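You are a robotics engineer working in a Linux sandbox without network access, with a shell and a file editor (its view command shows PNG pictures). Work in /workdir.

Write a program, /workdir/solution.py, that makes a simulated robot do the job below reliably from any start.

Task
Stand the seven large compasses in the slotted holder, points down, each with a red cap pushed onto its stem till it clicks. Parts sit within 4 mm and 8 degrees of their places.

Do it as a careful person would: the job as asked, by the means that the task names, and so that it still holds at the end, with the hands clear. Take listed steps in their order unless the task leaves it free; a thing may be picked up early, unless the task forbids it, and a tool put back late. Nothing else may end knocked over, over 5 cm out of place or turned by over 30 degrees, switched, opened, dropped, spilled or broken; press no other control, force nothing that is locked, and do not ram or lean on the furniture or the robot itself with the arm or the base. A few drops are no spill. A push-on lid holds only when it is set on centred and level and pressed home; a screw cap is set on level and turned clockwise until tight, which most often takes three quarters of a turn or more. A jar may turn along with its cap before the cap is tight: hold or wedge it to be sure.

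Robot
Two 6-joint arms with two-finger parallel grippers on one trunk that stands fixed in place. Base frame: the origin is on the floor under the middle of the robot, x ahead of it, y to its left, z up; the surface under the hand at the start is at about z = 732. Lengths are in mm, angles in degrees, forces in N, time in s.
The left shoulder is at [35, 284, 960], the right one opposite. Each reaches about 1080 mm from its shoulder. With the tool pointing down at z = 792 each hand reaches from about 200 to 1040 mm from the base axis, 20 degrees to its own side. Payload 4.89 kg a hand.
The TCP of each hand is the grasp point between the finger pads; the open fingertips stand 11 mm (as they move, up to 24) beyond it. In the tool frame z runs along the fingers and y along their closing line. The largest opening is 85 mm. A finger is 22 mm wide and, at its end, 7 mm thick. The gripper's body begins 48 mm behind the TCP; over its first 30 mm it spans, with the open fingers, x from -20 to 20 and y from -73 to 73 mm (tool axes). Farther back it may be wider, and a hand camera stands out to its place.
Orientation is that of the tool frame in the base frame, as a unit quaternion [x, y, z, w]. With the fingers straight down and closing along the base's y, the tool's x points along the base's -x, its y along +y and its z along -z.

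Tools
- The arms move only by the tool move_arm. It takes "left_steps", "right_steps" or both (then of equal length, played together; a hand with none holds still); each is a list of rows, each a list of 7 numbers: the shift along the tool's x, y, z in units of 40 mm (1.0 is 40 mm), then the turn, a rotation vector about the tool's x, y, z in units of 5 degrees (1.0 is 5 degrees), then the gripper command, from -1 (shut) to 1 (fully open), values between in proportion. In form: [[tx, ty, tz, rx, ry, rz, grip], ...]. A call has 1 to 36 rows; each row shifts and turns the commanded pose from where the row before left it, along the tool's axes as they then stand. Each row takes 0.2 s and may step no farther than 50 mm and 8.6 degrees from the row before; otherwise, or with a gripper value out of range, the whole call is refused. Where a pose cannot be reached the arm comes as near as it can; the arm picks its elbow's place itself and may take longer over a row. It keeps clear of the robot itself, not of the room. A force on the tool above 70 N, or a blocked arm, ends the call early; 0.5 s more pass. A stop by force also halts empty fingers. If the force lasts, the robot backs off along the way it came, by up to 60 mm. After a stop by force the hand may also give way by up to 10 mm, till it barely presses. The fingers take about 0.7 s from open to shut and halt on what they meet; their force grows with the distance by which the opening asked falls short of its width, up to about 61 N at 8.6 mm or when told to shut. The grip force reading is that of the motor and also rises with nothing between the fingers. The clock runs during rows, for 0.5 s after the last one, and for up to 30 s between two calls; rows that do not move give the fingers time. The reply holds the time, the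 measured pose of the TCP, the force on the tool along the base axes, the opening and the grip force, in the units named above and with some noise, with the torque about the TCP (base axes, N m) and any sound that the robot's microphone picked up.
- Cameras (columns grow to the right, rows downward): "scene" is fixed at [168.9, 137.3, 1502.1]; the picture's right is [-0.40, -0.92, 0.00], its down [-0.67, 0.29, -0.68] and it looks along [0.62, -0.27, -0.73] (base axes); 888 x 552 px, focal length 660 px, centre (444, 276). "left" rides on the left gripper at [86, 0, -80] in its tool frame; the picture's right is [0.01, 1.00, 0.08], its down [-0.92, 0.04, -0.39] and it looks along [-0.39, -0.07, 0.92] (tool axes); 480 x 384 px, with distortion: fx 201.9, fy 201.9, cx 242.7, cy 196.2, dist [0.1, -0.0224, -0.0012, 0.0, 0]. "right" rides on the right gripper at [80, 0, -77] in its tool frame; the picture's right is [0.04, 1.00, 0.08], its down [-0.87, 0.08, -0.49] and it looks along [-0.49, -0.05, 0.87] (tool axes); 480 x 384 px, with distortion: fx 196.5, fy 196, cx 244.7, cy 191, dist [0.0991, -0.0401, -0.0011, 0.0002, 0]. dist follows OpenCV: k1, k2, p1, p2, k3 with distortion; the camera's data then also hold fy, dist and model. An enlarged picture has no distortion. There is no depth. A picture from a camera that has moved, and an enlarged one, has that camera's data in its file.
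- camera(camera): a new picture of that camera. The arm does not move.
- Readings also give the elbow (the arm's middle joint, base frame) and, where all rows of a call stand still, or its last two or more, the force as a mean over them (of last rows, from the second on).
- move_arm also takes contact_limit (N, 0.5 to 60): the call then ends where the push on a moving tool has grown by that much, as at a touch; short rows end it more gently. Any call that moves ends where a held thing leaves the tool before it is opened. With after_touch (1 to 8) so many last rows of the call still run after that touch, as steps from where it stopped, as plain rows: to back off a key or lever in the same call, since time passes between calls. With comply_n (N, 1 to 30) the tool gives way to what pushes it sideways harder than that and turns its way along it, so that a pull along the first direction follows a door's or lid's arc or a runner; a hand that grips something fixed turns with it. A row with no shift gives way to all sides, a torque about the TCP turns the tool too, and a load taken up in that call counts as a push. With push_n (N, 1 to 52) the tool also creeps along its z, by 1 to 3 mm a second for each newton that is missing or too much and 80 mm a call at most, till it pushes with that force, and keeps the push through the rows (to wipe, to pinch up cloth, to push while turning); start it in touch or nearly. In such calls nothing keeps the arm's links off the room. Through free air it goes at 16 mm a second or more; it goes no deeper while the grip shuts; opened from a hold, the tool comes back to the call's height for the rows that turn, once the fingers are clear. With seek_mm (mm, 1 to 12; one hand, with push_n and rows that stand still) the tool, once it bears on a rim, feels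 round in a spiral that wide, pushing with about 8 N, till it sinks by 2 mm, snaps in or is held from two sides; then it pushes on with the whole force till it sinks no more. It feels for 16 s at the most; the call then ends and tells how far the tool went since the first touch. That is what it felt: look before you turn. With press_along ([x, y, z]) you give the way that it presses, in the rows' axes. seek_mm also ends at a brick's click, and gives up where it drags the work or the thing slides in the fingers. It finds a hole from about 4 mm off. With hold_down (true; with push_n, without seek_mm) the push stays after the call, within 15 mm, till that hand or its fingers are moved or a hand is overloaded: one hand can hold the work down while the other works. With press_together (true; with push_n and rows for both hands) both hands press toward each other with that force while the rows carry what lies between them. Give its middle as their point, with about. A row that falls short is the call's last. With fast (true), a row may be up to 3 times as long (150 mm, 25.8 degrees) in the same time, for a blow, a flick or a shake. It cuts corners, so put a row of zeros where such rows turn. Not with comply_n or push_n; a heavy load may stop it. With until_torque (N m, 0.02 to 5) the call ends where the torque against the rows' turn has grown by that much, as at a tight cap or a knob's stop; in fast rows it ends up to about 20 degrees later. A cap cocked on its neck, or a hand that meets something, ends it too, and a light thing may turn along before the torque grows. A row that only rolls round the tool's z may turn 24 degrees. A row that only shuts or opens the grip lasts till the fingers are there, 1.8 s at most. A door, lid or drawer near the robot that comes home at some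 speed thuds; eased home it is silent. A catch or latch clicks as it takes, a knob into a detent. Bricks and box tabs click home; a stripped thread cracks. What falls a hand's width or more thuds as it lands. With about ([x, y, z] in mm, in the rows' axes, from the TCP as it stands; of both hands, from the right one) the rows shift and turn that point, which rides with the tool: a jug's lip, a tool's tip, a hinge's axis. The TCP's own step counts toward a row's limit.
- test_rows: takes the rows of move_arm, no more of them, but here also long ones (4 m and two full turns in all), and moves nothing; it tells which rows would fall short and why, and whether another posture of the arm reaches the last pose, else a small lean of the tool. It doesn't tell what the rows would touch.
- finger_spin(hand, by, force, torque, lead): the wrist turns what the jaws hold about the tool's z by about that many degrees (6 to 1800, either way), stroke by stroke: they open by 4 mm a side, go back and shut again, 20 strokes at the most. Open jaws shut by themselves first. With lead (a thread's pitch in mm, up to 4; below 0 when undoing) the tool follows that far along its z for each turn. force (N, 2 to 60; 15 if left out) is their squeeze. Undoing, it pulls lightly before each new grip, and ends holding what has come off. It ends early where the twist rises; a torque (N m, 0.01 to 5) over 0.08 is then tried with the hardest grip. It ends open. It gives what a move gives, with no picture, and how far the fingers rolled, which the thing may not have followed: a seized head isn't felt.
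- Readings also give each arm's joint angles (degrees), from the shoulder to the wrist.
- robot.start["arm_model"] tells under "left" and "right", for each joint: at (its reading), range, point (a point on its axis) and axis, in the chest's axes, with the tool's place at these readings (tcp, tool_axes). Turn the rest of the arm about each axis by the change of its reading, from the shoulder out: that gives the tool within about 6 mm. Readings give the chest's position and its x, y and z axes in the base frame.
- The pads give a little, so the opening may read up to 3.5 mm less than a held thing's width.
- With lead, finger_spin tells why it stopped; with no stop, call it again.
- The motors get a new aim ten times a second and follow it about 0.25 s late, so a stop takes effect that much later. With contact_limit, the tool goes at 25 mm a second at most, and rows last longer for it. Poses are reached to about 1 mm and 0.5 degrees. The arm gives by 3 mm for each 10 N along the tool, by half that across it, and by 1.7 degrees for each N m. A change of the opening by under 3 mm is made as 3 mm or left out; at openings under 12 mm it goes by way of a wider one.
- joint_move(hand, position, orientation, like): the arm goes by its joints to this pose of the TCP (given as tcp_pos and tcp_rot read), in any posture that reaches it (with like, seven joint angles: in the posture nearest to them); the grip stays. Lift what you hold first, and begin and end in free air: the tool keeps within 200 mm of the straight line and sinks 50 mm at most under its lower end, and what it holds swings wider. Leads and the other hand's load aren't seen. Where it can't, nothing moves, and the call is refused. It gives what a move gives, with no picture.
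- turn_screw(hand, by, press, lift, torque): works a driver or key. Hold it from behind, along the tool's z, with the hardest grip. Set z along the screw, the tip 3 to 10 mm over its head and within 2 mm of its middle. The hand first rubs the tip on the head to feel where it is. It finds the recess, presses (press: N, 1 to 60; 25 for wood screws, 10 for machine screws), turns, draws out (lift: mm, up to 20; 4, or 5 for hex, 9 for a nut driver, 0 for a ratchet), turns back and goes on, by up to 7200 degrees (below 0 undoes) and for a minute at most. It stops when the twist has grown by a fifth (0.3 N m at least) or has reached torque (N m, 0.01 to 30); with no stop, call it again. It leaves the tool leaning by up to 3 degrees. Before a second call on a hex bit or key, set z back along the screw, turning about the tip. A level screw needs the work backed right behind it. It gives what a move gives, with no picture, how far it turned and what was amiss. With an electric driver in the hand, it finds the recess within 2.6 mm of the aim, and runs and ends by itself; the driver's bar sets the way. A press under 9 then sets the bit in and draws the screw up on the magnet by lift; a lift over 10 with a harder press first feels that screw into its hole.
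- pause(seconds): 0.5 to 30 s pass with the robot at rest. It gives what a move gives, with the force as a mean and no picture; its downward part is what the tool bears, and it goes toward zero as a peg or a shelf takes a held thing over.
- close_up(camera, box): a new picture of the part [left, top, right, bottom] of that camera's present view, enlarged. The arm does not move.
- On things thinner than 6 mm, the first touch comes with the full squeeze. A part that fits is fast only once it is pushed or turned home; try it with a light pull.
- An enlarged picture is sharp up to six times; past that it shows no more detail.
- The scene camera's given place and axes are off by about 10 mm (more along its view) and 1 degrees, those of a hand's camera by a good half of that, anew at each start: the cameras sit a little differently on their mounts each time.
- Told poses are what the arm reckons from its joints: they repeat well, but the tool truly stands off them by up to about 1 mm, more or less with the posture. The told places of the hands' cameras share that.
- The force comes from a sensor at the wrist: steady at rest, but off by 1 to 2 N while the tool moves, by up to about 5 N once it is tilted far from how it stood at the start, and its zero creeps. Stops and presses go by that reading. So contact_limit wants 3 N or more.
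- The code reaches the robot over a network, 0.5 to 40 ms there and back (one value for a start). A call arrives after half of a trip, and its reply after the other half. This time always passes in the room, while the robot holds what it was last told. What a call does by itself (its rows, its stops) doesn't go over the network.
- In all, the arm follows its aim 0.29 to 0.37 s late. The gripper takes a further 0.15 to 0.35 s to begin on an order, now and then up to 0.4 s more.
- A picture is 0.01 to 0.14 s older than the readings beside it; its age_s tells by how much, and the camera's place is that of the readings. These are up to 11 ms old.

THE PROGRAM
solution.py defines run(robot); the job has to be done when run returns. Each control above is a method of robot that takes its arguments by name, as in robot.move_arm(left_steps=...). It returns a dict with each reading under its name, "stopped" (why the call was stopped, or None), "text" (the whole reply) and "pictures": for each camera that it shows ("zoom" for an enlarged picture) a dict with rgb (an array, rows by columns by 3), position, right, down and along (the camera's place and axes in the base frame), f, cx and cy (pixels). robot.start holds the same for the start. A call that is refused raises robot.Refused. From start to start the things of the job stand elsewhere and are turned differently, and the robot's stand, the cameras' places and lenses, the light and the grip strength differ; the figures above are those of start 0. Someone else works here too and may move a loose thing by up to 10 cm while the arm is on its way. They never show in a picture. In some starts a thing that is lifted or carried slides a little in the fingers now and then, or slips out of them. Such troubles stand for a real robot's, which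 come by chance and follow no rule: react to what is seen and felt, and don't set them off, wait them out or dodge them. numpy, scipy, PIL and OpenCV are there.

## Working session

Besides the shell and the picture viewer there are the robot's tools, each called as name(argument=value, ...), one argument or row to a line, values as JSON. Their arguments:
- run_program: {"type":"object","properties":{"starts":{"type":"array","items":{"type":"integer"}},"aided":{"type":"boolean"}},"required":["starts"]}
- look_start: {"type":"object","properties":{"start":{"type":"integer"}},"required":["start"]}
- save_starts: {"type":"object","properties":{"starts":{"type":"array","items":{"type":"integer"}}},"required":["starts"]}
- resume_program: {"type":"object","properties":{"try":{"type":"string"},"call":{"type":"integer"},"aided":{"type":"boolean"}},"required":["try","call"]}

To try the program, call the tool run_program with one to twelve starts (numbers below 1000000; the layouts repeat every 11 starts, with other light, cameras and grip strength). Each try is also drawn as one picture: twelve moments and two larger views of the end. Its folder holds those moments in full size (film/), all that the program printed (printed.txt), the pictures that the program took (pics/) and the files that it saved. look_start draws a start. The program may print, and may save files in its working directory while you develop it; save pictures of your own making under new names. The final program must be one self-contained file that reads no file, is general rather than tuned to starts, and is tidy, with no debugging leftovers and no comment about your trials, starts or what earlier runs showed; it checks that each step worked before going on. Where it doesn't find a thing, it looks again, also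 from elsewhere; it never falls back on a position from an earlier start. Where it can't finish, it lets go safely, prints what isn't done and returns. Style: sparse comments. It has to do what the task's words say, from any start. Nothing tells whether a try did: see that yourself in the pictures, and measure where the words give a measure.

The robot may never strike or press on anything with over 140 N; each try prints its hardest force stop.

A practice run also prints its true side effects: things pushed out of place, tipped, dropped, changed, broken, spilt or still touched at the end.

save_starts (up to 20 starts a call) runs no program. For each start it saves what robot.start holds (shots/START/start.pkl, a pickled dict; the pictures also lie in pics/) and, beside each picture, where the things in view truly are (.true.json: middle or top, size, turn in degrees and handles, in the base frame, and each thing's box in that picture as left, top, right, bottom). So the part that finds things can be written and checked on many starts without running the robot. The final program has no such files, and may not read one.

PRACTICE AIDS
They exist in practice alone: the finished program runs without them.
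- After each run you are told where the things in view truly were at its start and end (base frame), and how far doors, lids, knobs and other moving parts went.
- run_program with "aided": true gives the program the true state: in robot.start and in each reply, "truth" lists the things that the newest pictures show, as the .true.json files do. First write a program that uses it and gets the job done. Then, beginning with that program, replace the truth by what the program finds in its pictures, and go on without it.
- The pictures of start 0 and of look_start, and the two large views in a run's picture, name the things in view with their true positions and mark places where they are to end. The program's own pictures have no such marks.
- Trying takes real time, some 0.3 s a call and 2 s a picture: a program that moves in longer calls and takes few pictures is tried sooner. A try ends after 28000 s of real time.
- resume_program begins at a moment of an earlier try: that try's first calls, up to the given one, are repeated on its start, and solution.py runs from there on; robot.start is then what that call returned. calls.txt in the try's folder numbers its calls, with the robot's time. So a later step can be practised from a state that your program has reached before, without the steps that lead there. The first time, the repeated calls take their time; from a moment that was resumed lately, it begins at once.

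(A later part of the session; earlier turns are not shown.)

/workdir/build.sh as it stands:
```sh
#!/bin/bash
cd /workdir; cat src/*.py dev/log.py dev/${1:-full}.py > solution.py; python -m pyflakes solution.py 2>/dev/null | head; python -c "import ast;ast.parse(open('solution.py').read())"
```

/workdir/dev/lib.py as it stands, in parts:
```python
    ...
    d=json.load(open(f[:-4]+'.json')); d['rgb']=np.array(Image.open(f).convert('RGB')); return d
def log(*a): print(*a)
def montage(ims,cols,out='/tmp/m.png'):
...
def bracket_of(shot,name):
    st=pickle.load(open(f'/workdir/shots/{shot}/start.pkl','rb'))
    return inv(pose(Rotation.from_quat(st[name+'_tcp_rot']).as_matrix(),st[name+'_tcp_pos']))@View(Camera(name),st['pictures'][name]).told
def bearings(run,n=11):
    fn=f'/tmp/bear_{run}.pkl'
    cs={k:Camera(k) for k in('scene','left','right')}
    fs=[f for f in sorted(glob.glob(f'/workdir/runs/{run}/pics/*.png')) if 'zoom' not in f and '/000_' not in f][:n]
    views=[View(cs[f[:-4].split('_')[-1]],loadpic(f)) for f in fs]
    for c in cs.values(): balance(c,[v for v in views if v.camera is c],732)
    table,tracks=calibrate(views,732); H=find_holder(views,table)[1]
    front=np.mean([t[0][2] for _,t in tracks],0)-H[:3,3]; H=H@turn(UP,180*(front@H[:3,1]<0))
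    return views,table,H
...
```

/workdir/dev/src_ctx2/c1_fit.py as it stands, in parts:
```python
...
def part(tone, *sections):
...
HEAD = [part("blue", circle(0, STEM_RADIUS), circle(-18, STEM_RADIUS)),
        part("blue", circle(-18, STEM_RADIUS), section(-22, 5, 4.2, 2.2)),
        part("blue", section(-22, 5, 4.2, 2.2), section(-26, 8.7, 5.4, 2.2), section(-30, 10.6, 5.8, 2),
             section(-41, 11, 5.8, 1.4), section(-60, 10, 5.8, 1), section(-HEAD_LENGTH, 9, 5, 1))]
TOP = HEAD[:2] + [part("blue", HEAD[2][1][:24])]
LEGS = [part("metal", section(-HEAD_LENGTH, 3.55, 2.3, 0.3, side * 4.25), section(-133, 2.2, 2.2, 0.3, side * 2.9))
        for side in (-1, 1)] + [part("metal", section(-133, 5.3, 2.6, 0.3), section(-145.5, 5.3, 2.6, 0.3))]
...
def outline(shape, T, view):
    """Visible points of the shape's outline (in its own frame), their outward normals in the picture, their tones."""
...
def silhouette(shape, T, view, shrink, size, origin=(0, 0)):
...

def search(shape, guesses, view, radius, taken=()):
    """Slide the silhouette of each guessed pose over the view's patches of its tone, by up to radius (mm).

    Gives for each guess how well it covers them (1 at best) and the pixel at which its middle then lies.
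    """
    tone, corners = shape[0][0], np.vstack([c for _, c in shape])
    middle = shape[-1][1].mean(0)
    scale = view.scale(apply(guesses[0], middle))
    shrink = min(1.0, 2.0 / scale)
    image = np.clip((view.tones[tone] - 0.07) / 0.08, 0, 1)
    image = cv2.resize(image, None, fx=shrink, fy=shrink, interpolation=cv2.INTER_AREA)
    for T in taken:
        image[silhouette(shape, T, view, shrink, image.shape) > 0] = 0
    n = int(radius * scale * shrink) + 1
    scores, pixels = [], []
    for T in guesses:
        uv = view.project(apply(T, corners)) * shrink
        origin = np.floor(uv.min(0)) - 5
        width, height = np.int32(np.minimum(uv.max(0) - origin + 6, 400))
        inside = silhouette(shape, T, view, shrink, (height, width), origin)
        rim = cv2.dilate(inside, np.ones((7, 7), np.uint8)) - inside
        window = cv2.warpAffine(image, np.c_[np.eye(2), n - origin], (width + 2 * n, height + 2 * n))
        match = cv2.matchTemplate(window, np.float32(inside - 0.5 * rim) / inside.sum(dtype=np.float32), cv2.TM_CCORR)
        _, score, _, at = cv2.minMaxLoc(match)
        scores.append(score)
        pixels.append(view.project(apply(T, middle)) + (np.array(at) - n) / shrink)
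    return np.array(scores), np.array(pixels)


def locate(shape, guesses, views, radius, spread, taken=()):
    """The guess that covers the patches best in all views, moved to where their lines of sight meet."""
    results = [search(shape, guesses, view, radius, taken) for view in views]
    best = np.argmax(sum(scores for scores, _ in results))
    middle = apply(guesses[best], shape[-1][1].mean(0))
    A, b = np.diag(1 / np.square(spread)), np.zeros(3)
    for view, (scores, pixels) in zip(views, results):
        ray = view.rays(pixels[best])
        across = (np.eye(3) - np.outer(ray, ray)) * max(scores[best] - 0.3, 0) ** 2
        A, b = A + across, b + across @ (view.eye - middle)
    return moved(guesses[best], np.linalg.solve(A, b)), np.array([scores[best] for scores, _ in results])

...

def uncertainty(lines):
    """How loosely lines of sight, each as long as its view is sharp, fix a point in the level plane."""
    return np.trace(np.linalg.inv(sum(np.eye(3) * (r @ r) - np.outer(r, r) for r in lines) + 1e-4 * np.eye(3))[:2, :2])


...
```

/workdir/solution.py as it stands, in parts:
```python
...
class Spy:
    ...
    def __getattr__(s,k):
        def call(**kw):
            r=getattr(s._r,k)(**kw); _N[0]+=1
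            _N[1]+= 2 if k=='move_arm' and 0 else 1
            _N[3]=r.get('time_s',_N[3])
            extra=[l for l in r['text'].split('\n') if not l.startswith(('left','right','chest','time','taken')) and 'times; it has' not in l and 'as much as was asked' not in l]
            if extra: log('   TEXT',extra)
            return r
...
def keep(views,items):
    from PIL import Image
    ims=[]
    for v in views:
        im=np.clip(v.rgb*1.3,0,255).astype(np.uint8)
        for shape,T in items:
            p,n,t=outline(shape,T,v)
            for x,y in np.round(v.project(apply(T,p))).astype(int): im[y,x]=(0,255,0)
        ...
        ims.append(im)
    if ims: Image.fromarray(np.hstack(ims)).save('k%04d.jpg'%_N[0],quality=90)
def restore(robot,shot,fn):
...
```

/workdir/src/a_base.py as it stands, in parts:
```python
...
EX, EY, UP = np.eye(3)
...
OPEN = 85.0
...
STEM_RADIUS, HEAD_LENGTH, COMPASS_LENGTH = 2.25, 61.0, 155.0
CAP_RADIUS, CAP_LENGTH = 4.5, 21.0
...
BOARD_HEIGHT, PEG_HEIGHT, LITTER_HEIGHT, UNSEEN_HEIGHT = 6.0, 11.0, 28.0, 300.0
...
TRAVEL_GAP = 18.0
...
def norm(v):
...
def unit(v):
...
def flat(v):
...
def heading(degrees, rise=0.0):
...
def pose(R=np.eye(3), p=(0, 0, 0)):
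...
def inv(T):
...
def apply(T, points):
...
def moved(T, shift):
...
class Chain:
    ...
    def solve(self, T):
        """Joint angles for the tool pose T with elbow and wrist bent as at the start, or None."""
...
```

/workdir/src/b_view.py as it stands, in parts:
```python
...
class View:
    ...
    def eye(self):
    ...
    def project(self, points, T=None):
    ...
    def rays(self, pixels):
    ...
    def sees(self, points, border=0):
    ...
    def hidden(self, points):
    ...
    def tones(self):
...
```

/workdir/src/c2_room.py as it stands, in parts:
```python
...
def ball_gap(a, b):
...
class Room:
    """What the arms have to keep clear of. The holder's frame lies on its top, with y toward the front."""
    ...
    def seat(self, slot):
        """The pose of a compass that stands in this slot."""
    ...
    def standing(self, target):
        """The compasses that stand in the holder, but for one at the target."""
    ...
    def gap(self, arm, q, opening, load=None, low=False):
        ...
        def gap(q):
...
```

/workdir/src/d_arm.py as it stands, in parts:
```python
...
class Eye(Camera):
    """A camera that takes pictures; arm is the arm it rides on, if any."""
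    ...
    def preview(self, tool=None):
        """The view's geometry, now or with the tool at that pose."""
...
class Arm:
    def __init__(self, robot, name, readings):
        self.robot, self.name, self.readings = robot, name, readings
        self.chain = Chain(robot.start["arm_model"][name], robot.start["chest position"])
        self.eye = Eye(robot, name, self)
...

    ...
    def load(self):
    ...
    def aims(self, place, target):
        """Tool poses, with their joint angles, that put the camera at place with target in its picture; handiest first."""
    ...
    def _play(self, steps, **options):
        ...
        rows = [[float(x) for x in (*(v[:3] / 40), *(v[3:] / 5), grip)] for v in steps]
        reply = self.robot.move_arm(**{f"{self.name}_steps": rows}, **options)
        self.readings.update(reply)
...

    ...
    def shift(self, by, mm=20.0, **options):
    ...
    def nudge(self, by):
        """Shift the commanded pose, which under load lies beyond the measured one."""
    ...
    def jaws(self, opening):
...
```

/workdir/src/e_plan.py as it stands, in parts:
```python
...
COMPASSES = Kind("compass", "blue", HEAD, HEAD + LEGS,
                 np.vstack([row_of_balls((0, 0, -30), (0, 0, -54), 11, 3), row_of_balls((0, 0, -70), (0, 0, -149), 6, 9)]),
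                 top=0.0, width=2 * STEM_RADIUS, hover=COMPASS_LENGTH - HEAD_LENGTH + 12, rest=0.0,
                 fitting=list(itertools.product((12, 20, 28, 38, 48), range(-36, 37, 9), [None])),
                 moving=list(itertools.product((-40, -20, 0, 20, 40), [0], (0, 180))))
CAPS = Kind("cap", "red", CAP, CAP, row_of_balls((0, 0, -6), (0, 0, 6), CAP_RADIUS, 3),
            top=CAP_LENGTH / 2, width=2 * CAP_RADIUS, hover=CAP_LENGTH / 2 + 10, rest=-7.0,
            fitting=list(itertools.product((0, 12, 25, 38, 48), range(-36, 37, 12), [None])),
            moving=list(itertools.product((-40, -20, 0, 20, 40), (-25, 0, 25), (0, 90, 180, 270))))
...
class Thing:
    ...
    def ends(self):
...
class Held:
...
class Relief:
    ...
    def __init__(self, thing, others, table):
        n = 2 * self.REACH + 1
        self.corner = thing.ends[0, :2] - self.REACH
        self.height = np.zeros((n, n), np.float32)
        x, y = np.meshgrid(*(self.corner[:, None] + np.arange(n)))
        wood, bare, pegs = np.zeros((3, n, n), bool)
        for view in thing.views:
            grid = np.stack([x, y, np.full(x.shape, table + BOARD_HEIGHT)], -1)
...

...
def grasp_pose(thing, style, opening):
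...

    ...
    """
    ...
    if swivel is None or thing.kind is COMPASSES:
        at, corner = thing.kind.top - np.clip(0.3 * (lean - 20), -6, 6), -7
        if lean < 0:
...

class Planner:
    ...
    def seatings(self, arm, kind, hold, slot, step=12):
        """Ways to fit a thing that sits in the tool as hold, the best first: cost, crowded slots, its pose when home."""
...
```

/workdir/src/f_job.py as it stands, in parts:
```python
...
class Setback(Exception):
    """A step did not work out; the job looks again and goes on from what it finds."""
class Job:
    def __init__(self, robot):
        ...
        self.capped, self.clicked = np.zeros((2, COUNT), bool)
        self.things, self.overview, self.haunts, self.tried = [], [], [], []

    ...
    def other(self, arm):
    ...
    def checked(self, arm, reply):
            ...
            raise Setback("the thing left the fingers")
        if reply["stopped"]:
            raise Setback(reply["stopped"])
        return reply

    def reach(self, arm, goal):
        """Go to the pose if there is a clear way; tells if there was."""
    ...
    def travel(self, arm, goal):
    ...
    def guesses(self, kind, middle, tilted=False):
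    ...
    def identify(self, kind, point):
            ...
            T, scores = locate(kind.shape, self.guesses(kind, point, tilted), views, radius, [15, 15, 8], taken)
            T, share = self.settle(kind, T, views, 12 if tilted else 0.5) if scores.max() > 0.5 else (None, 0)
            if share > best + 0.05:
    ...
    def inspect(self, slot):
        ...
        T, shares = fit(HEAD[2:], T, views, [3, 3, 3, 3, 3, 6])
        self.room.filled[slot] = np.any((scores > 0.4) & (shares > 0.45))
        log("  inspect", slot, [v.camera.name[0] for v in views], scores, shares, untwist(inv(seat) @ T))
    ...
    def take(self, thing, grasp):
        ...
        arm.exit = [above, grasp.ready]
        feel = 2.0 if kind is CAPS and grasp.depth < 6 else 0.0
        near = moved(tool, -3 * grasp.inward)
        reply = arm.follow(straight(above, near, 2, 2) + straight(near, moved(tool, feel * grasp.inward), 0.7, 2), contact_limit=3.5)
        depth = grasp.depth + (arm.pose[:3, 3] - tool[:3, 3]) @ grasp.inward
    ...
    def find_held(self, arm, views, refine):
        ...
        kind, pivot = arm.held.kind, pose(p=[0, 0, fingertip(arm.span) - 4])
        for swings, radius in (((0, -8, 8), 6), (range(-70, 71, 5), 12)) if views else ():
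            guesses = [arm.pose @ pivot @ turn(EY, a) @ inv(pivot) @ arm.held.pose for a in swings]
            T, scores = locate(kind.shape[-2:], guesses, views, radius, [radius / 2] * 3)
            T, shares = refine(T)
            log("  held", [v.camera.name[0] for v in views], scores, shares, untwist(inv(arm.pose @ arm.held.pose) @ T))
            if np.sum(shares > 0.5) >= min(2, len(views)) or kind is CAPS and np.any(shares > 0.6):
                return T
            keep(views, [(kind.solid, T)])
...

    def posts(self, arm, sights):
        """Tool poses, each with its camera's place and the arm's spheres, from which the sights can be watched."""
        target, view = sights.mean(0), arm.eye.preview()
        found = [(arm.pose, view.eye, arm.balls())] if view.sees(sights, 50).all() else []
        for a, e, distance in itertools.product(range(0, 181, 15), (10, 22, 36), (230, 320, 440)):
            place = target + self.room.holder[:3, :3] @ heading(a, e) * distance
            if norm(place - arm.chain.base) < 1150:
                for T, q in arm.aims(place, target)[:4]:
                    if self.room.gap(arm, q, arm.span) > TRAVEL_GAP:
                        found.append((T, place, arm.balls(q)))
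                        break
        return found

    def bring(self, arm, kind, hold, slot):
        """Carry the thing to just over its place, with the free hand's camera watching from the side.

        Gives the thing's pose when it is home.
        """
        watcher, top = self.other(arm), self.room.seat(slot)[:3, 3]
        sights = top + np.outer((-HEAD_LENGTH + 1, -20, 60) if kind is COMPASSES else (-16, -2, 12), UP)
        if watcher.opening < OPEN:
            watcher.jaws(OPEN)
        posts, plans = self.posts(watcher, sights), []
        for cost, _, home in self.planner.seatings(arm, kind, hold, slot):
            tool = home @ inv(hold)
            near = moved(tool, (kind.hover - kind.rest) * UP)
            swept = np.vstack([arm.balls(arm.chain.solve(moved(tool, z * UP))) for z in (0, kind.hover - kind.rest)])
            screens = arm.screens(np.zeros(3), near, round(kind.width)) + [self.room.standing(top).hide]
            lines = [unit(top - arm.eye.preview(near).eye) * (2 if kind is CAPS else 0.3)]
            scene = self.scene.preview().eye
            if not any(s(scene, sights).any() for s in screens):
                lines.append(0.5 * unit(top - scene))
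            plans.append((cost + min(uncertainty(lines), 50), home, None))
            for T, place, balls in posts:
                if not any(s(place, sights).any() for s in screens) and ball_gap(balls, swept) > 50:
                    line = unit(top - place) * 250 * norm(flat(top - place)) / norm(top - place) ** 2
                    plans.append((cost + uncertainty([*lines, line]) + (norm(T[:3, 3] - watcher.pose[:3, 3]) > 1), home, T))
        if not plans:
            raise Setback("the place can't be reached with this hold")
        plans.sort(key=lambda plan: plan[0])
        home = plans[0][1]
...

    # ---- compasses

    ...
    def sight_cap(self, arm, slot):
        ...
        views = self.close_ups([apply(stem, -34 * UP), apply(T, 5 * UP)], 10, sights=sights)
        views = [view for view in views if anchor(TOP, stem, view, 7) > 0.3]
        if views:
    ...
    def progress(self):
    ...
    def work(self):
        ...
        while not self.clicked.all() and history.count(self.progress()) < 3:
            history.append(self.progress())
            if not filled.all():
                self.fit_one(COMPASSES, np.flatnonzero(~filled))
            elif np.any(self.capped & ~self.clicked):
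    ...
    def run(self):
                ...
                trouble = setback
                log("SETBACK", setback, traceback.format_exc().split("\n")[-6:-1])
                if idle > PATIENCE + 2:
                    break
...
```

View /tmp/m.png

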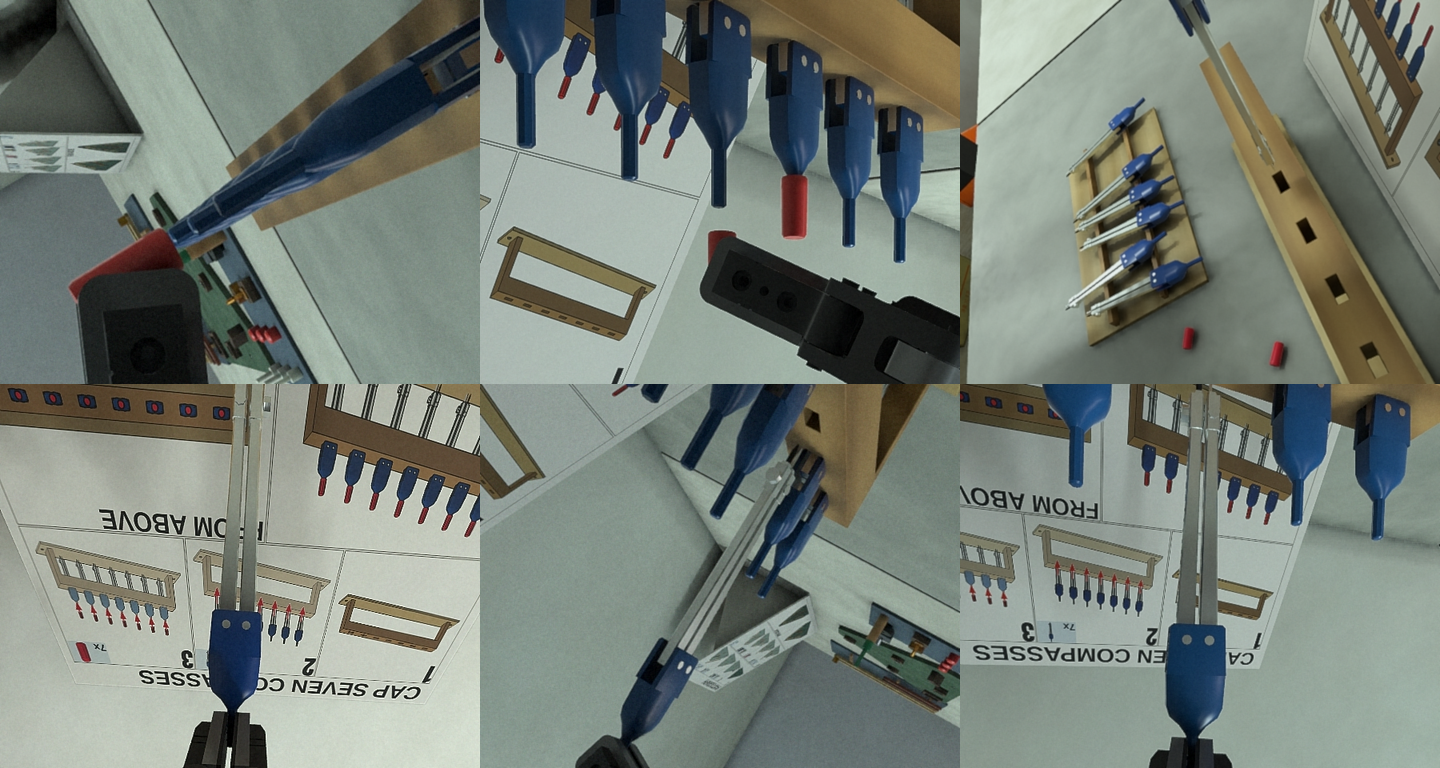

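```bash
cd /workdir && sed -i '/log(setattr(self, "leaflet", leaflet))/d' src/c2_room.py && cat > dev/log.py <<'E'

import time, pickle, traceback, glob, os, json
np.set_printoptions(precision=2,suppress=True,linewidth=250)
_N=[0,0,time.time(),0]
_CALLS={}; _SNAPS=[]; _OFF=[False]
def _f(x):
    if isinstance(x,(float,np.floating)): return '%.2f'%x if abs(x)<100 else '%.0f'%x
    if isinstance(x,(list,tuple)): return '['+' '.join(_f(y) for y in x)+']'
    if isinstance(x,np.ndarray): return _f(x.tolist())
    return str(x)
def log(*a):
    if _OFF[0]: return _OFF[0]==2 or print(*[_f(x) for x in a])
    with open('log.txt','a') as f: print('c%d %ds'%(_N[0],_N[3]),*[_f(x) for x in a],file=f)
def _plain(r): return {k:v for k,v in r.items() if k not in('pictures','arm_model','text','truth')}
class Spy:
    def __init__(s,robot): s._r=robot; s.start=robot.start; s.Refused=robot.Refused; s.now=_plain(robot.start)
    def __getattr__(s,k):
        def call(**kw):
            r=getattr(s._r,k)(**kw); _N[0]+=1
            _N[3]=r.get('time_s',_N[3]); s.now.update(_plain(r))
            if k!='move_arm': _CALLS[_N[0]]=(k,kw.get('camera'),dict(s.now))
            extra=[l for l in r['text'].split('\n') if not l.startswith(('left','right','chest','time','taken')) and 'times; it has' not in l and 'as much as was asked' not in l]
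            if extra: log('   TEXT',extra)
            return r
        return call
def keep(views,items):
    from PIL import Image
    ims=[]
    for v in views:
        im=np.clip(v.rgb*1.3,0,255).astype(np.uint8)
        for shape,T in items:
            p,n,t=outline(shape,T,v)
            for x,y in np.round(v.project(apply(T,p))).astype(int): im[y,x]=(0,255,0)
        if im.shape[0]!=384:
            im=im[84:468,204:684] if v.f[0]>3500 else cv2.resize(im,(618,384),interpolation=cv2.INTER_AREA)[:,69:549]
        ims.append(im)
    if ims and _OFF[0]!=2: Image.fromarray(np.hstack(ims)).save(('/tmp/' if _OFF[0] else '')+'k%04d.jpg'%_N[0],quality=90)
_KINDS={'compass':COMPASSES,'cap':CAPS}
def _wrap():
    f=Eye._view
    def _view(s,p):
        v=f(s,p); v.n=_N[0]; return v
    Eye._view=_view
    g=Room.furnish
    def furnish(s,h,l): s.leaflet=l; g(s,h,l)
    Room.furnish=furnish
    def snap(name):
        m=getattr(Job,name)
        def w(j,*a):
            if not _OFF[0]:
                enc=lambda x:('arm',j.arms.index(x)) if isinstance(x,Arm) else ('kind',x.name) if isinstance(x,Kind) else ('thing',j.things.index(x)) if isinstance(x,Thing) else ('v',x)
                _SNAPS.append(copy.deepcopy(dict(name=name,n=_N[0],args=[enc(x) for x in a],now=_plain(j.arms[0].readings),cal=[(e.mount,e.white) for e in j.eyes],
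                  holder=j.room.holder,leaflet=j.room.leaflet,filled=j.room.filled,capped=j.capped,clicked=j.clicked,litter=j.room.litter,haunts=j.haunts,tried=j.tried,
                  arms=[(x.opening,x.exit,x.held and (x.held.kind.name,x.held.pose,x.held.source)) for x in j.arms],overview=[v.n for v in j.overview],
                  things=[(t.kind.name,t.pose,[(v.n,v.shift) for v in t.views],t.mouth) for t in j.things])))
            return m(j,*a)
        setattr(Job,name,w)
    for name in 'sight_cap sight_compass glance inspect refresh identify fit_one put_down bring work cap_on stand press_home'.split(): snap(name)
_wrap()
def dump(): pickle.dump((_CALLS,_SNAPS,{k:v for k,v in _START[0].items() if k!='truth'}),open('snaps.pkl','wb'))
_START=[None]
def loadpic(f):
    from PIL import Image
    d=json.load(open(f[:-4]+'.json')); d['rgb']=np.array(Image.open(f).convert('RGB')); return d
class Record:
    def __init__(s,run):
        s.calls,s.snaps,s.start=pickle.load(open(f'/workdir/runs/{run}/snaps.pkl','rb'))
        fs=sorted([f for f in glob.glob(f'/workdir/runs/{run}/pics/*.png') if '/000_' not in f],key=lambda f:int(os.path.basename(f).split('_')[0]))
        s.files=dict(zip(sorted(s.calls),fs)); s.n=0
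    class Refused(Exception): pass
    def close_up(s,camera,box):
        n=s.n+1
        while n in s.calls:
            if s.calls[n][1]==camera: _N[0]=n; return {'pictures':{'zoom':loadpic(s.files[n])}}
            n+=1
        raise LookupError('no picture of '+camera)
    def view(s,j,n,shift=np.zeros(3)):
        j.arms[0].readings.update(s.calls[n][2])
        v=next(e for e in j.eyes if e.name==s.calls[n][1])._view(loadpic(s.files[n])); v.n=n
        v.screens=j.screens(v.eye); v.shift=shift; return v
    def at(s,n,name=None): return next(x for x in s.snaps if x['n']>=n and name in(None,x['name']))
    def job(s,x,robot=None,full=False):
        if robot: robot.start=s.start
        j=Job(robot or s); s.n=x['n']
        for e,(m,w) in zip(j.eyes,x['cal']): e.mount,e.white=m,w
        j.room.furnish(x['holder'],x['leaflet']); j.room.filled[:]=x['filled']; j.capped[:]=x['capped']; j.clicked[:]=x['clicked']; j.room.litter=x['litter']
        j.haunts,j.tried=x['haunts'],x['tried']
        j.things=[Thing(_KINDS[k],T,[s.view(j,*v) for v in vs] if full else [],m) for k,T,vs,m in x['things']]
        if full: j.overview=[s.view(j,n) for n in x['overview']]
        for a,(o,e,h) in zip(j.arms,x['arms']): a.opening,a.exit,a.held=o,e,h and Held(_KINDS[h[0]],*h[1:])
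        j.arms[0].readings.update(x['now'])
        return j,[{'arm':j.arms,'kind':_KINDS,'thing':j.things}[t][v] if t!='v' else v for t,v in x['args']]
    def play(s,x,full=False):
        j,a=s.job(x,full=full)
        try: return j,getattr(j,x['name'])(*a)
        except (Setback,LookupError,AttributeError) as e:
            if isinstance(e,AttributeError) and 'move_arm' not in str(e): raise
            log('EXC',repr(e)); return j,e
E
cat > dev/full.py <<'E'
def run(robot):
    _START[0]=robot.start
    job=Job(Spy(robot))
    try: job.run()
    except Exception: print(traceback.format_exc()[-600:]); log(traceback.format_exc())
    dump(); log('real',time.time()-_N[2])
E
sed -i 's/^def log(\*a): print(\*a)/exec(open("\/workdir\/dev\/log.py").read()); _OFF[0]=True/' dev/lib.py
python - <<'E'
s=open('/workdir/src/c1_fit.py').read()
old=s[s.index('def search('):s.index('def uncertainty')]
new='''def search(shape, guesses, view, radius, taken=()):
    """Slide the silhouette of each guessed pose over the view's patches of its tone, by up to radius (mm).

    Gives for each guess how well it covers them (1 at best, 0.5 if it is hidden) and the pixel at which its middle then lies.
    """
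    tone, corners = shape[0][0], np.vstack([c for _, c in shape])
    middle = shape[-1][1].mean(0)
    scale = view.scale(apply(guesses[0], middle))
    shrink = min(1.0, 2.5 / scale)
    image = np.clip((view.tones[tone] - 0.07) / 0.08, 0, 1)
    image = cv2.resize(image, None, fx=shrink, fy=shrink, interpolation=cv2.INTER_AREA)
    for T in taken:
        image[silhouette(shape, T, view, shrink, image.shape) > 0] = 0
    n = int(radius * scale * shrink) + 1
    outlines = np.array([view.project(apply(T, corners)) for T in guesses]) * shrink
    cells = np.moveaxis(np.mgrid[:image.shape[0]:2, :image.shape[1]:2][::-1], 0, -1) + 1.0
    near = np.all((cells > outlines.min((0, 1)) - n - 6) & (cells < outlines.max((0, 1)) + n + 6), -1)
    shown = np.ones(near.shape, np.float32)
    shown[near] = ~view.hidden(view.eye + view.rays(cells[near] / shrink - 0.5) * norm(apply(guesses[0], middle) - view.eye))
    shown = np.kron(shown, np.ones((2, 2), np.float32))[:image.shape[0], :image.shape[1]]
    image = np.dstack([image - 0.5, image]) * shown[..., None]
    scores, pixels = [], []
    for T, uv in zip(guesses, outlines):
        origin = np.floor(uv.min(0)) - 6
        width, height = np.int32(np.minimum(uv.max(0) - origin + 7, 400))
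        inside = silhouette(shape, T, view, shrink, (height, width), origin)
        rim = cv2.dilate(inside, np.ones((9, 9), np.uint8)) - inside
        window = cv2.warpAffine(image, np.c_[np.eye(2), n - origin], (width + 2 * n, height + 2 * n))
        match = cv2.matchTemplate(window, np.float32(np.dstack([inside, -0.6 * rim]) / max(inside.sum(), 1)), cv2.TM_CCORR)
        _, score, _, at = cv2.minMaxLoc(match + 0.5 - 0.02 * np.hypot(*np.mgrid[-n:n + 1, -n:n + 1]) / n)
        scores.append(score)
        pixels.append(view.project(apply(T, middle)) + (np.array(at) - n) / shrink)
    return np.array(scores), np.array(pixels)


def locate(shape, guesses, views, radius, spread, taken=(), doubts=0.0):
    """The guess that covers the patches best in all views, moved to where their lines of sight meet."""
    results = [search(shape, guesses, view, radius, taken) for view in views]
    best = np.argmax(sum(scores for scores, _ in results) - doubts)
    middle = apply(guesses[best], shape[-1][1].mean(0))
    A, b = np.diag(1 / np.square(spread)), np.zeros(3)
    for view, (scores, pixels) in zip(views, results):
        ray = view.rays(pixels[best])
        across = (np.eye(3) - np.outer(ray, ray)) * np.clip(8 * (scores[best] - 0.5), 0, 1)
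        A, b = A + across, b + across @ (view.eye - middle)
    return moved(guesses[best], np.linalg.solve(A, b)), np.array([scores[best] for scores, _ in results])


def anchor(shape, T, view, radius):
    """Shift the view so that the shape at T lies on its patch; tells if there is one."""
    (score,), (pixel,) = search(shape, [T], view, radius)
    ray, to = view.rays(pixel), apply(T, shape[-1][1].mean(0)) - view.eye
    view.shift = view.shift + to - ray * (ray @ to)
    return score > 0.5


'''
s=s.replace(old,new).replace('''TOP = HEAD[:2] + [part("blue", HEAD[2][1][:24])]\n''','')
open('/workdir/src/c1_fit.py','w').write(s)

s=open('/workdir/src/f_job.py').read()
s=s.replace("if anchor(TOP, stem, view, 7) > 0.3]","if anchor(HEAD, stem, view, 7)]")
s=s.replace('''        for swings, radius in (((0, -8, 8), 6), (range(-70, 71, 5), 12)) if views else ():''','''        for swings, radius in (((0,), 6), (sorted(range(-70, 71, 5), key=abs), 12)) if views else ():''')
s=s.replace('''locate(kind.shape[-2:], guesses, views, radius, [radius / 2] * 3)''','''locate(kind.shape, guesses, views, radius, [radius / 2] * 3, doubts=np.abs(swings) / 1000)''')
s=s.replace('''            if np.sum(shares > 0.5) >= min(2, len(views)) or kind is CAPS and np.any(shares > 0.6):
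''','''            if np.sum(shares > 0.6) >= min(2, len(views)) or kind is CAPS and np.any(shares > 0.6):
''')
s=s.replace("np.any((scores > 0.4) & (shares > 0.45))","np.any((scores > 0.55) & (shares > 0.45))")
s=s.replace("if scores.max() > 0.5 else","if scores.max() > 0.55 else")
old=s[s.index('    def posts('):s.index('    # ---- compasses')]
new='''    def posts(self, arm, sights):
        """Tool poses, each with its camera's place and the arm's spheres, from which the sights can be watched."""
        target = sights.mean(0)
        found = [(arm.pose, arm.eye.preview().eye, arm.balls())] if arm.eye.preview().sees(sights, 30).all() else []
        for a, e, distance in itertools.product((*range(0, 60, 8), *range(60, 121, 15), *range(124, 181, 8)), (0, 12, 28), (240, 330, 440)):
            place = target + self.room.holder[:3, :3] @ heading(a, e) * distance
            for T, q in arm.aims(place, target)[:5] if norm(place - arm.chain.base) < 1150 else ():
                if arm.eye.preview(T).sees(sights, 30).all() and self.room.gap(arm, q, arm.span) > TRAVEL_GAP:
                    found.append((T, place, arm.balls(q)))
                    break
        return found

    def bring(self, arm, kind, hold, slot):
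        """Carry the thing to just over its place, with the free hand's camera watching from the side.

        Gives the thing's pose when it is home.
        """
        watcher, top = self.other(arm), self.room.seat(slot)[:3, 3]
        sights = top + np.outer((-HEAD_LENGTH + 1, -20, 50, 75) if kind is COMPASSES else (-24, -2, 11, 13), UP)
        others = self.room.standing(top).hide
        if watcher.opening < OPEN:
            watcher.jaws(OPEN)
        posts = [post for post in self.posts(watcher, sights) if kind is COMPASSES or not others(post[1], 2 * sights - post[1]).any()]
        plans = []
        for cost, _, home in self.planner.seatings(arm, kind, hold, slot):
            tool = home @ inv(hold)
            near = moved(tool, (kind.hover - kind.rest) * UP)
            swept = np.vstack([arm.balls(arm.chain.solve(T)) for T in (tool, near)])
            screens = arm.screens(np.zeros(3), near, round(kind.width)) + [others]
            front = top + 3 * unit(flat(tool[:3, 2])) + np.outer(range(12, 31, 2), UP)
            lines = [unit(top - arm.eye.preview(near).eye) * (2 if kind is CAPS else 0.3)]
            scene = self.scene.preview().eye
            if not any(s(scene, sights).any() for s in screens):
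                lines.append(0.5 * unit(top - scene))
            plans.append((cost + min(uncertainty(lines), 50), home, None))
            for T, place, balls in posts:
                if not any(s(place, sights).any() for s in screens) and ball_gap(balls, swept) > 50:
                    line = unit(top - place) * 250 * norm(flat(top - place)) / norm(top - place) ** 2
                    covered = np.mean(np.any([s(place, front) for s in screens], 0))
                    moves = norm(T[:3, 3] - watcher.pose[:3, 3]) > 1
                    plans.append((cost + uncertainty([*lines, line]) + 3 * covered + moves, home, T))
        if not plans:
            raise Setback("the place can't be reached with this hold")
        plans.sort(key=lambda plan: plan[0])
        home = plans[0][1]
        self.travel(arm, moved(home, (kind.hover - kind.rest) * UP) @ inv(hold))
        for cost, _, T in [plan for plan in plans if plan[1] is home][:8]:
            if T is None or norm(T[:3, 3] - watcher.pose[:3, 3]) < 1 or self.reach(watcher, T):
                break
        log("bring", cost, plans[0][0], len(posts), len(plans), watcher.eye.preview().eye - top, arm.pose[:3, 2])
        return home

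'''
s=s.replace(old,new)
s=s.replace('''                log("SETBACK", setback, traceback.format_exc().split("\\n")[-6:-1])''','''                log("SETBACK", setback, [f.name for f in traceback.extract_tb(setback.__traceback__)])''')
s=s.replace('''            history.append(self.progress())
''','''            history.append(self.progress())
            self.room.litter = LITTER_HEIGHT - 10 * filled.all()
''')
open('/workdir/src/f_job.py','w').write(s)

s=open('/workdir/src/e_plan.py').read()
s=s.replace("at, corner = thing.kind.top - np.clip(0.3 * (lean - 20), -6, 6), -7","at, corner = thing.kind.top - np.clip(0.3 * (lean - 20), -6, 6 if thing.kind is COMPASSES else lean / 12), -7")
open('/workdir/src/e_plan.py','w').write(s)
E
grep "SETBACK\|PLAN\|MOVE\|put down\|take \|bring" runs/020_start0/log.txt | cut -c1-150 | tail -32; tail -3 runs/020_start0/log.txt
```

```text
c268 p268 404s bring 9.53 9.53 68 7 [-305.83 74.93 49.43] [0.18 -0.92 -0.35]
c308 p308 436s SETBACK the compass does not go into its slot [    return (self.stand if kind is COMPASSES else self.cap_on)(grasp.arm, slot)          
c312 p312 455s put down [769.42 -70.62 750.60] 1.40 True
c385 p385 529s PLAN [768.59 -71.15 749.85] right [28 9 None] 8.88 slot 4
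c392 p392 540s take compass right [28 9 None] 15 depth 8.00 7.40 False [1.30 -2.40 0.30] [-0.40 -0.14 -0.29]
c397 p397 555s bring 8.32 8.32 80 9 [208.89 378.84 68.02] [-0.07 -0.88 -0.48]
c427 p427 584s PLAN [575.58 -222.84 735.90] left [25 0 None] 5.80 slot 0
c435 p435 601s take cap left [25 0 None] 20 depth 3.00 1.36 True [1.20 -0.70 1.00] [0.14 -0.43 -0.23]
c441 p441 622s bring 2.10 2.10 83 90 [-226.76 -3.33 38.18] [0.03 -0.91 -0.42]
c449 p449 625s SETBACK the cap in the fingers does not show clearly [    arm.held.pose = inv(arm.pose) @ self.find_held(arm, views, refine)           
c453 p453 648s put down [574.36 -223.53 735.79] 0.00 True
c534 p534 721s PLAN [514.25 -121.79 741.77] right [38 0 None] 4.44 slot 4
c541 p541 737s take cap right [38 0 None] 20 depth 2.50 0.66 True [-0.90 1.30 1.80] [-0.55 0.25 -0.49]
c546 p546 753s bring 4.92 4.92 80 9 [-378.75 209.41 74.59] [-0.16 -0.77 -0.61]
c582 p582 796s PLAN [776.15 -216.52 736.34] right [25 0 None] 5.23 slot 3
c589 p589 811s take cap right [25 0 None] 20 depth 4.00 2.69 True [-0.90 0.80 0.40] [0.04 0.79 -0.32]
c593 p593 824s bring 50.66 50.66 84 5 [-333.56 210.41 74.68] [-0.18 -0.89 -0.43]
c624 p624 837s SETBACK the cap does not go onto its stem [    return (self.stand if kind is COMPASSES else self.cap_on)(grasp.arm, slot)            ~~
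c628 p628 861s put down [775.45 -217.05 739.01] -0.20 True
c703 p703 930s PLAN [659.87 -26.57 736.01] right [25 0 None] 5.72 slot 2
c709 p709 948s take cap right [25 0 None] 20 depth 2.50 0.97 True [-1.10 0.10 0.30] [-0.02 0.59 -0.49]
c715 p715 967s bring 4.05 4.05 85 9 [-227.19 218.90 54.02] [-0.36 -0.83 -0.42]
c718 p718 967s SETBACK the cap in the fingers does not show clearly [    arm.held.pose = inv(arm.pose) @ self.find_held(arm, views, refine)           
c723 p723 994s put down [658.60 -25.75 733.96] 0.10 True
c794 p794 1059s PLAN [432.09 -283.35 735.29] left [25 0 None] 6.24 slot 2
c799 p799 1074s SETBACK no room for the fingers [    self.take(things[0], grasp)     ~~~~~~~~~^^^^^^^^^^^^^^^^^^   File "solution.py", line 1579, in t
c875 p875 1145s PLAN [449.98 -103.11 735.44] left [25 0 None] 6.23 slot 0
c880 p880 1159s SETBACK no room for the fingers [    self.take(things[0], grasp)     ~~~~~~~~~^^^^^^^^^^^^^^^^^^   File "solution.py", line 1579, in t
c950 p950 1229s PLAN [658.01 -30.21 736.01] right [25 0 None] 16.68 slot 2
c955 p955 1242s SETBACK no room for the fingers [    self.take(things[0], grasp)     ~~~~~~~~~^^^^^^^^^^^^^^^^^^   File "solution.py", line 1579, in t
c1026 p1026 1309s PLAN [432.03 -282.90 735.59] left [12 0 None] 15.00 slot 5
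c1028 p1028 1317s SETBACK no clear way [    self.travel(arm, grasp.ready)     ~~~~~~~~~~~^^^^^^^^^^^^^^^^^^   File "solution.py", line 1356, in travel
c1047 p1047 1330s     cap [0.00 0.00 0.00] [0.00 0.00 0.00] [-0.00 0.00 -4.00 -0.00 0.00 0.00] True False False
c1050 p1050 1330s   inspect 6 [s r l] [0.78 0.90 0.85] [0.65 0.91 0.88] [-1.55 1.40 1.22 -1.32 0.19 1.32]
c1050 p1050 1330s     cap [0.00 0.07 0.00] [0.00 0.11 0.00] [1.18 0.21 -6.99 0.02 -0.12 -0.00] True False False
```

```bash
cd /workdir && python - <<'E'
s=open('/workdir/src/f_job.py').read()
s=s.replace("feel = 2.0 if kind is CAPS and grasp.depth < 6 else 0.0","feel = 3.0 if kind is CAPS and grasp.depth < 6 else 0.0")
s=s.replace('''        if reply["stopped"]:
            if depth < min(grasp.depth - 2.2, 2.0):
                raise Setback("the fingers met something")
            arm.shift(-0.7 * grasp.inward)
''','''        if depth < -1:
            raise Setback("the fingers met something")
        if reply["stopped"] and (arm.force - free)[2] > 1.5:
            arm.nudge(UP)
''')
s=s.replace('''        near = moved(tool, -3 * grasp.inward)
''','''        near, free = moved(tool, -4 * grasp.inward), arm.force
''')
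open('/workdir/src/f_job.py','w').write(s)
s=open('/workdir/src/e_plan.py').read()
s=s.replace('''        self.corner = thing.ends[0, :2] - self.REACH
''','''        self.corner = thing.ends[0, :2] - self.REACH
        if thing.kind is CAPS:
            floors = thing.ends[:, 2].min() - CAP_RADIUS * norm(thing.pose[:2, 2]) - np.array([0, BOARD_HEIGHT])
            table = next((z for z in floors if abs(z - table) < BOARD_HEIGHT / 2), min(table, floors[0]))
''')
open('/workdir/src/e_plan.py','w').write(s)
E
./build.sh; python -c "import solution"
```

```text
(no output)
```

run_program(
  starts=[0,1,2,4],
)

```text
start 0: the program ran to its end; ended at 1703 s after 1199 calls; force stops 0; side effects: none; picture: runs/021_start0/film.png
truly, at the start (base frame, mm): large compass middle [988.0, -44.0, 750.0], turned 174.0 degrees; large compass middle [948.0, -63.0, 750.0], turned -7.0 degrees; large compass middle [888.0, -60.0, 750.0], turned -171.0 degrees; large compass middle [851.0, -52.0, 750.0], turned 178.0 degrees; large compass middle [818.0, -48.0, 750.0], turned -11.0 degrees; large compass middle [773.0, -36.0, 750.0], turned 173.0 degrees; large compass middle [726.0, -48.0, 750.0], turned 177.0 degrees; red cap middle [659.0, -26.0, 736.0], turned 152.0 degrees; red cap middle [776.0, -215.0, 736.0], turned 75.0 degrees; red cap middle [449.0, -103.0, 736.0], turned -83.0 degrees; red cap middle [575.0, -223.0, 736.0], turned 111.0 degrees; red cap middle [755.0, -254.0, 742.0], turned -48.0 degrees; red cap middle [513.0, -122.0, 742.0], turned 51.0 degrees; red cap middle [431.0, -282.0, 736.0], turned 93.0 degrees; leaflet middle [752.0, -470.0, 855.0], turned -174.0 degrees; peg board middle [579.0, -106.0, 737.0], turned 167.0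 degrees
truly, at the end (base frame, mm): large compass middle [864.0, -278.0, 822.0], turned 179.0 degrees; large compass middle [640.0, -282.0, 822.0], turned 1.0 degrees; large compass middle [594.0, -283.0, 822.0], turned -179.0 degrees; large compass middle [729.0, -281.0, 822.0], turned -178.0 degrees; large compass middle [685.0, -282.0, 822.0], turned 2.0 degrees; large compass middle [819.0, -279.0, 822.0], turned -179.0 degrees; large compass middle [774.0, -281.0, 822.0], turned -178.0 degrees; red cap middle [729.0, -281.0, 893.0], turned 79.0 degrees; red cap middle [819.0, -279.0, 893.0], turned 91.0 degrees; red cap middle [864.0, -278.0, 893.0], turned 103.0 degrees; red cap middle [685.0, -282.0, 893.0], turned 78.0 degrees; red cap middle [594.0, -283.0, 893.0], turned 86.0 degrees; red cap middle [640.0, -282.0, 893.0], turned 101.0 degrees; red cap middle [431.0, -282.0, 736.0], turned 93.0 degrees; pencil leg middle [590.0, -283.0, 795.0], turned to 0.0 degrees (shut 0.0, open 60.0); pencil leg middle [644.0, -282.0, 795.0], turned to -0.0 degrees (shut 0.0, open 60.0)
truly, parts that move: pencil leg turns from 0 (shut) to 60 (open) degrees: -0 at the start, -0 to -0 on the way, -0 at the end; pencil leg turns from 0 (shut) to 60 (open) degrees: 0 at the start, 0 to 0 on the way, 0 at the end; pencil leg turns from 0 (shut) to 60 (open) degrees: -0 at the start, -0 to 0.2 on the way, 0 at the end; pencil leg turns from 0 (shut) to 60 (open) degrees: -0 at the start, -0 to -0 on the way, 0 at the end; pencil leg turns from 0 (shut) to 60 (open) degrees: -0 at the start, -0 to -0 on the way, -0 at the end; pencil leg turns from 0 (shut) to 60 (open) degrees: 0 at the start, 0 to 0 on the way, 0 at the end; pencil leg turns from 0 (shut) to 60 (open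) degrees: 0 at the start, 0 to 0 on the way, 0 at the end; pencil leg turns from 0 (shut) to 60 (open) degrees: 0 at the start, 0 to 0 on the way, 0 at the end
Not done: 0 slots are empty and 1 caps are not clicked on (no clear way).

start 1: the program ran to its end; ended at 2025 s after 1437 calls; force stops 0; side effects: none; picture: runs/021_start1/film.png
truly, at the start (base frame, mm): large compass middle [727.0, 326.0, 740.0], turned -79.0 degrees; large compass middle [740.0, 264.0, 740.0], turned 99.0 degrees; large compass middle [727.0, 225.0, 740.0], turned -85.0 degrees; large compass middle [727.0, 187.0, 740.0], turned -99.0 degrees; large compass middle [728.0, 148.0, 740.0], turned 77.0 degrees; large compass middle [695.0, 100.0, 740.0], turned -86.0 degrees; large compass middle [724.0, 58.0, 740.0], turned -98.0 degrees; red cap middle [665.0, -270.0, 725.0], turned -99.0 degrees; red cap middle [791.0, -315.0, 725.0], turned -69.0 degrees; red cap middle [669.0, -156.0, 725.0], turned -34.0 degrees; red cap middle [828.0, -76.0, 725.0], turned 54.0 degrees; red cap middle [773.0, -242.0, 731.0], turned 44.0 degrees; red cap middle [752.0, -17.0, 725.0], turned -117.0 degrees; red cap middle [690.0, -117.0, 731.0], turned 90.0 degrees; pencil leg middle [702.0, 317.0, 740.0], turned to 0.0 degrees (shut 0.0, open 60.0); pencil leg middle [713.0, 265.0, 740.0], turned to 0.0 degrees (shut 0.0, open 60.0)
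truly, at the end (base frame, mm): large compass middle [902.0, 82.0, 811.0], turned -92.0 degrees; large compass middle [899.0, -53.0, 811.0], turned 88.0 degrees; large compass middle [902.0, 36.0, 811.0], turned -91.0 degrees; large compass middle [901.0, -10.0, 811.0], turned -92.0 degrees; large compass middle [897.0, -99.0, 811.0], turned 88.0 degrees; large compass middle [906.0, 126.0, 811.0], turned -89.0 degrees; large compass middle [895.0, -145.0, 811.0], turned -92.0 degrees; red cap middle [901.0, -10.0, 881.0], turned 158.0 degrees; red cap middle [897.0, -99.0, 881.0], turned -174.0 degrees; red cap middle [895.0, -145.0, 881.0], turned -173.0 degrees; red cap middle [902.0, 36.0, 881.0], turned -140.0 degrees; red cap middle [772.0, -238.0, 731.0], turned 137.0 degrees; red cap middle [899.0, -53.0, 881.0], turned 151.0 degrees; red cap middle [814.0, -10.0, 725.0], turned -30.0 degrees
truly, parts that move: pencil leg turns from 0 (shut) to 60 (open) degrees: 0 at the start, 0 to 0 on the way, 0 at the end; pencil leg turns from 0 (shut) to 60 (open) degrees: 0 at the start, 0 to 0 on the way, 0 at the end; pencil leg turns from 0 (shut) to 60 (open) degrees: 0 at the start, 0 to 0 on the way, 0 at the end; pencil leg turns from 0 (shut) to 60 (open) degrees: 0 at the start, 0 to 0 on the way, 0 at the end; pencil leg turns from 0 (shut) to 60 (open) degrees: 0 at the start, 0 to 0 on the way, 0 at the end; pencil leg turns from 0 (shut) to 60 (open) degrees: 0 at the start, 0 to 0 on the way, 0 at the end; pencil leg turns from 0 (shut) to 60 (open) degrees: 0 at the start, 0 to 0 on the way, 0 at the end; pencil leg turns from 0 (shut) to 60 (open) degrees: 0 at the start, 0 to 0.2 on the way, 0 at the end
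Not done: 0 slots are empty and 2 caps are not clicked on (the fingers met something).

start 2: the program ran to its end; ended at 1072 s after 834 calls; force stops 0; side effects: none; picture: runs/021_start2/film.png
truly, at the start (base frame, mm): large compass middle [1015.0, -58.0, 757.0], turned 175.0 degrees; large compass middle [984.0, -39.0, 757.0], turned -17.0 degrees; large compass middle [935.0, -41.0, 757.0], turned 164.0 degrees; large compass middle [899.0, -28.0, 757.0], turned 167.0 degrees; large compass middle [867.0, -9.0, 757.0], turned -20.0 degrees; large compass middle [827.0, 4.0, 757.0], turned 163.0 degrees; large compass middle [788.0, 17.0, 757.0], turned 161.0 degrees; red cap middle [617.0, -81.0, 741.0], turned 130.0 degrees; red cap middle [511.0, -251.0, 741.0], turned -8.0 degrees; red cap middle [703.0, -142.0, 741.0], turned -97.0 degrees; red cap middle [523.0, -20.0, 741.0], turned -27.0 degrees; red cap middle [699.0, -122.0, 741.0], turned 131.0 degrees; red cap middle [590.0, -132.0, 741.0], turned 97.0 degrees; red cap middle [650.0, -119.0, 741.0], turned -58.0 degrees; leaflet middle [865.0, -353.0, 876.0], turned -180.0 degrees; peg board middle [641.0, 38.0, 742.0], turned 21.0 degrees
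truly, at the end (base frame, mm): large compass middle [1016.0, -58.0, 757.0], turned 175.0 degrees; large compass middle [984.0, -39.0, 757.0], turned -17.0 degrees; large compass middle [935.0, -41.0, 757.0], turned 164.0 degrees; large compass middle [902.0, -26.0, 757.0], turned 164.0 degrees; large compass middle [621.0, -207.0, 827.0], turned 5.0 degrees; large compass middle [665.0, -201.0, 827.0], turned -174.0 degrees; large compass middle [709.0, -197.0, 827.0], turned -174.0 degrees; red cap middle [617.0, -81.0, 741.0], turned 130.0 degrees; red cap middle [511.0, -251.0, 741.0], turned -8.0 degrees; red cap middle [703.0, -142.0, 741.0], turned -97.0 degrees; red cap middle [523.0, -20.0, 741.0], turned -27.0 degrees; red cap middle [699.0, -122.0, 741.0], turned 131.0 degrees; red cap middle [590.0, -132.0, 741.0], turned 97.0 degrees; red cap middle [650.0, -119.0, 741.0], turned -58.0 degrees; pencil leg middle [625.0, -206.0, 800.0], turned to 0.0 degrees (shut 0.0, open 60.0); pencil leg middle [660.0, -202.0, 800.0], turned to 0.0 degrees (shut 0.0, open 60.0)
truly, parts that move: pencil leg turns from 0 (shut) to 60 (open) degrees: -0 at the start, -0 to -0 on the way, 0 at the end; pencil leg turns from 0 (shut) to 60 (open) degrees: -0 at the start, -0 to -0 on the way, 0 at the end; pencil leg turns from 0 (shut) to 60 (open) degrees: -0 at the start, -0 to -0 on the way, 0 at the end; pencil leg turns from 0 (shut) to 60 (open) degrees: -0 at the start, -0 to -0 on the way, -0 at the end; pencil leg turns from 0 (shut) to 60 (open) degrees: -0 at the start, -0 to -0 on the way, -0 at the end; pencil leg turns from 0 (shut) to 60 (open) degrees: 0 at the start, 0 to 0 on the way, 0 at the end; pencil leg turns from 0 (shut) to 60 (open) degrees: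 -0 at the start, -0 to -0 on the way, -0 at the end; pencil leg turns from 0 (shut) to 60 (open) degrees: 0 at the start, 0 to 0 on the way, 0 at the end
Not done: 4 slots are empty and 7 caps are not clicked on (no room for the fingers).

start 4: the program ran to its end; ended at 894 s after 705 calls; force stops 0; side effects: none; picture: runs/021_start4/film.png
truly, at the start (base frame, mm): large compass middle [1023.0, -137.0, 756.0], turned -178.0 degrees; large compass middle [987.0, -117.0, 759.0], turned -2.0 degrees; large compass middle [951.0, -124.0, 759.0], turned 171.0 degrees; large compass middle [901.0, -115.0, 759.0], turned 179.0 degrees; large compass middle [851.0, -123.0, 759.0], turned 5.0 degrees; large compass middle [815.0, -114.0, 759.0], turned 180.0 degrees; large compass middle [768.0, -91.0, 759.0], turned -178.0 degrees; red cap middle [674.0, -37.0, 743.0], turned 9.0 degrees; red cap middle [613.0, -57.0, 743.0], turned -130.0 degrees; red cap middle [694.0, -91.0, 743.0], turned 1.0 degrees; red cap middle [527.0, -51.0, 743.0], turned 50.0 degrees; red cap middle [629.0, -257.0, 747.0], turned 122.0 degrees; red cap middle [532.0, -97.0, 743.0], turned 107.0 degrees; red cap middle [523.0, -344.0, 743.0], turned 127.0 degrees; leaflet middle [770.0, -456.0, 863.0], turned 179.0 degrees; pencil leg middle [763.0, -65.0, 759.0], turned to 0.0 degrees (shut 0.0, open 60.0)
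truly, at the end (base frame, mm): large compass middle [1023.0, -137.0, 756.0], turned -178.0 degrees; large compass middle [733.0, -291.0, 829.0], turned 1.0 degrees; large compass middle [597.0, -290.0, 829.0], turned -179.0 degrees; large compass middle [778.0, -293.0, 829.0], turned -177.0 degrees; large compass middle [687.0, -292.0, 829.0], turned 3.0 degrees; large compass middle [642.0, -291.0, 829.0], turned -179.0 degrees; large compass middle [822.0, -293.0, 829.0], turned -180.0 degrees; red cap middle [674.0, -37.0, 743.0], turned 9.0 degrees; red cap middle [613.0, -57.0, 743.0], turned -130.0 degrees; red cap middle [694.0, -91.0, 743.0], turned 1.0 degrees; red cap middle [527.0, -51.0, 743.0], turned 50.0 degrees; red cap middle [629.0, -257.0, 747.0], turned 122.0 degrees; red cap middle [532.0, -97.0, 743.0], turned 107.0 degrees; red cap middle [523.0, -344.0, 743.0], turned 127.0 degrees; pencil leg middle [593.0, -290.0, 802.0], turned to -0.0 degrees (shut 0.0, open 60.0); pencil leg middle [637.0, -292.0, 802.0], turned to 0.0 degrees (shut 0.0, open 60.0)
truly, parts that move: pencil leg turns from 0 (shut) to 60 (open) degrees: 0 at the start, 0 to 0 on the way, -0 at the end; pencil leg turns from 0 (shut) to 60 (open) degrees: 0 at the start, 0 to 0 on the way, 0 at the end; pencil leg turns from 0 (shut) to 60 (open) degrees: 0 at the start, 0 to 0 on the way, -0 at the end; pencil leg turns from 0 (shut) to 60 (open) degrees: 0 at the start, 0 to 0 on the way, -0 at the end; pencil leg turns from 0 (shut) to 60 (open) degrees: 0 at the start, 0 to 0 on the way, 0 at the end; pencil leg turns from 0 (shut) to 60 (open) degrees: 0 at the start, 0 to 0 on the way, 0 at the end; pencil leg turns from 0 (shut) to 60 (open) degrees: 0 at the start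, 0 to 0 on the way, 0 at the end; pencil leg turns from 0 (shut) to 60 (open) degrees: 0 at the start, 0 to 0 on the way, 0 at the end
Not done: 1 slots are empty and 7 caps are not clicked on (no compass is found that can be taken).
```

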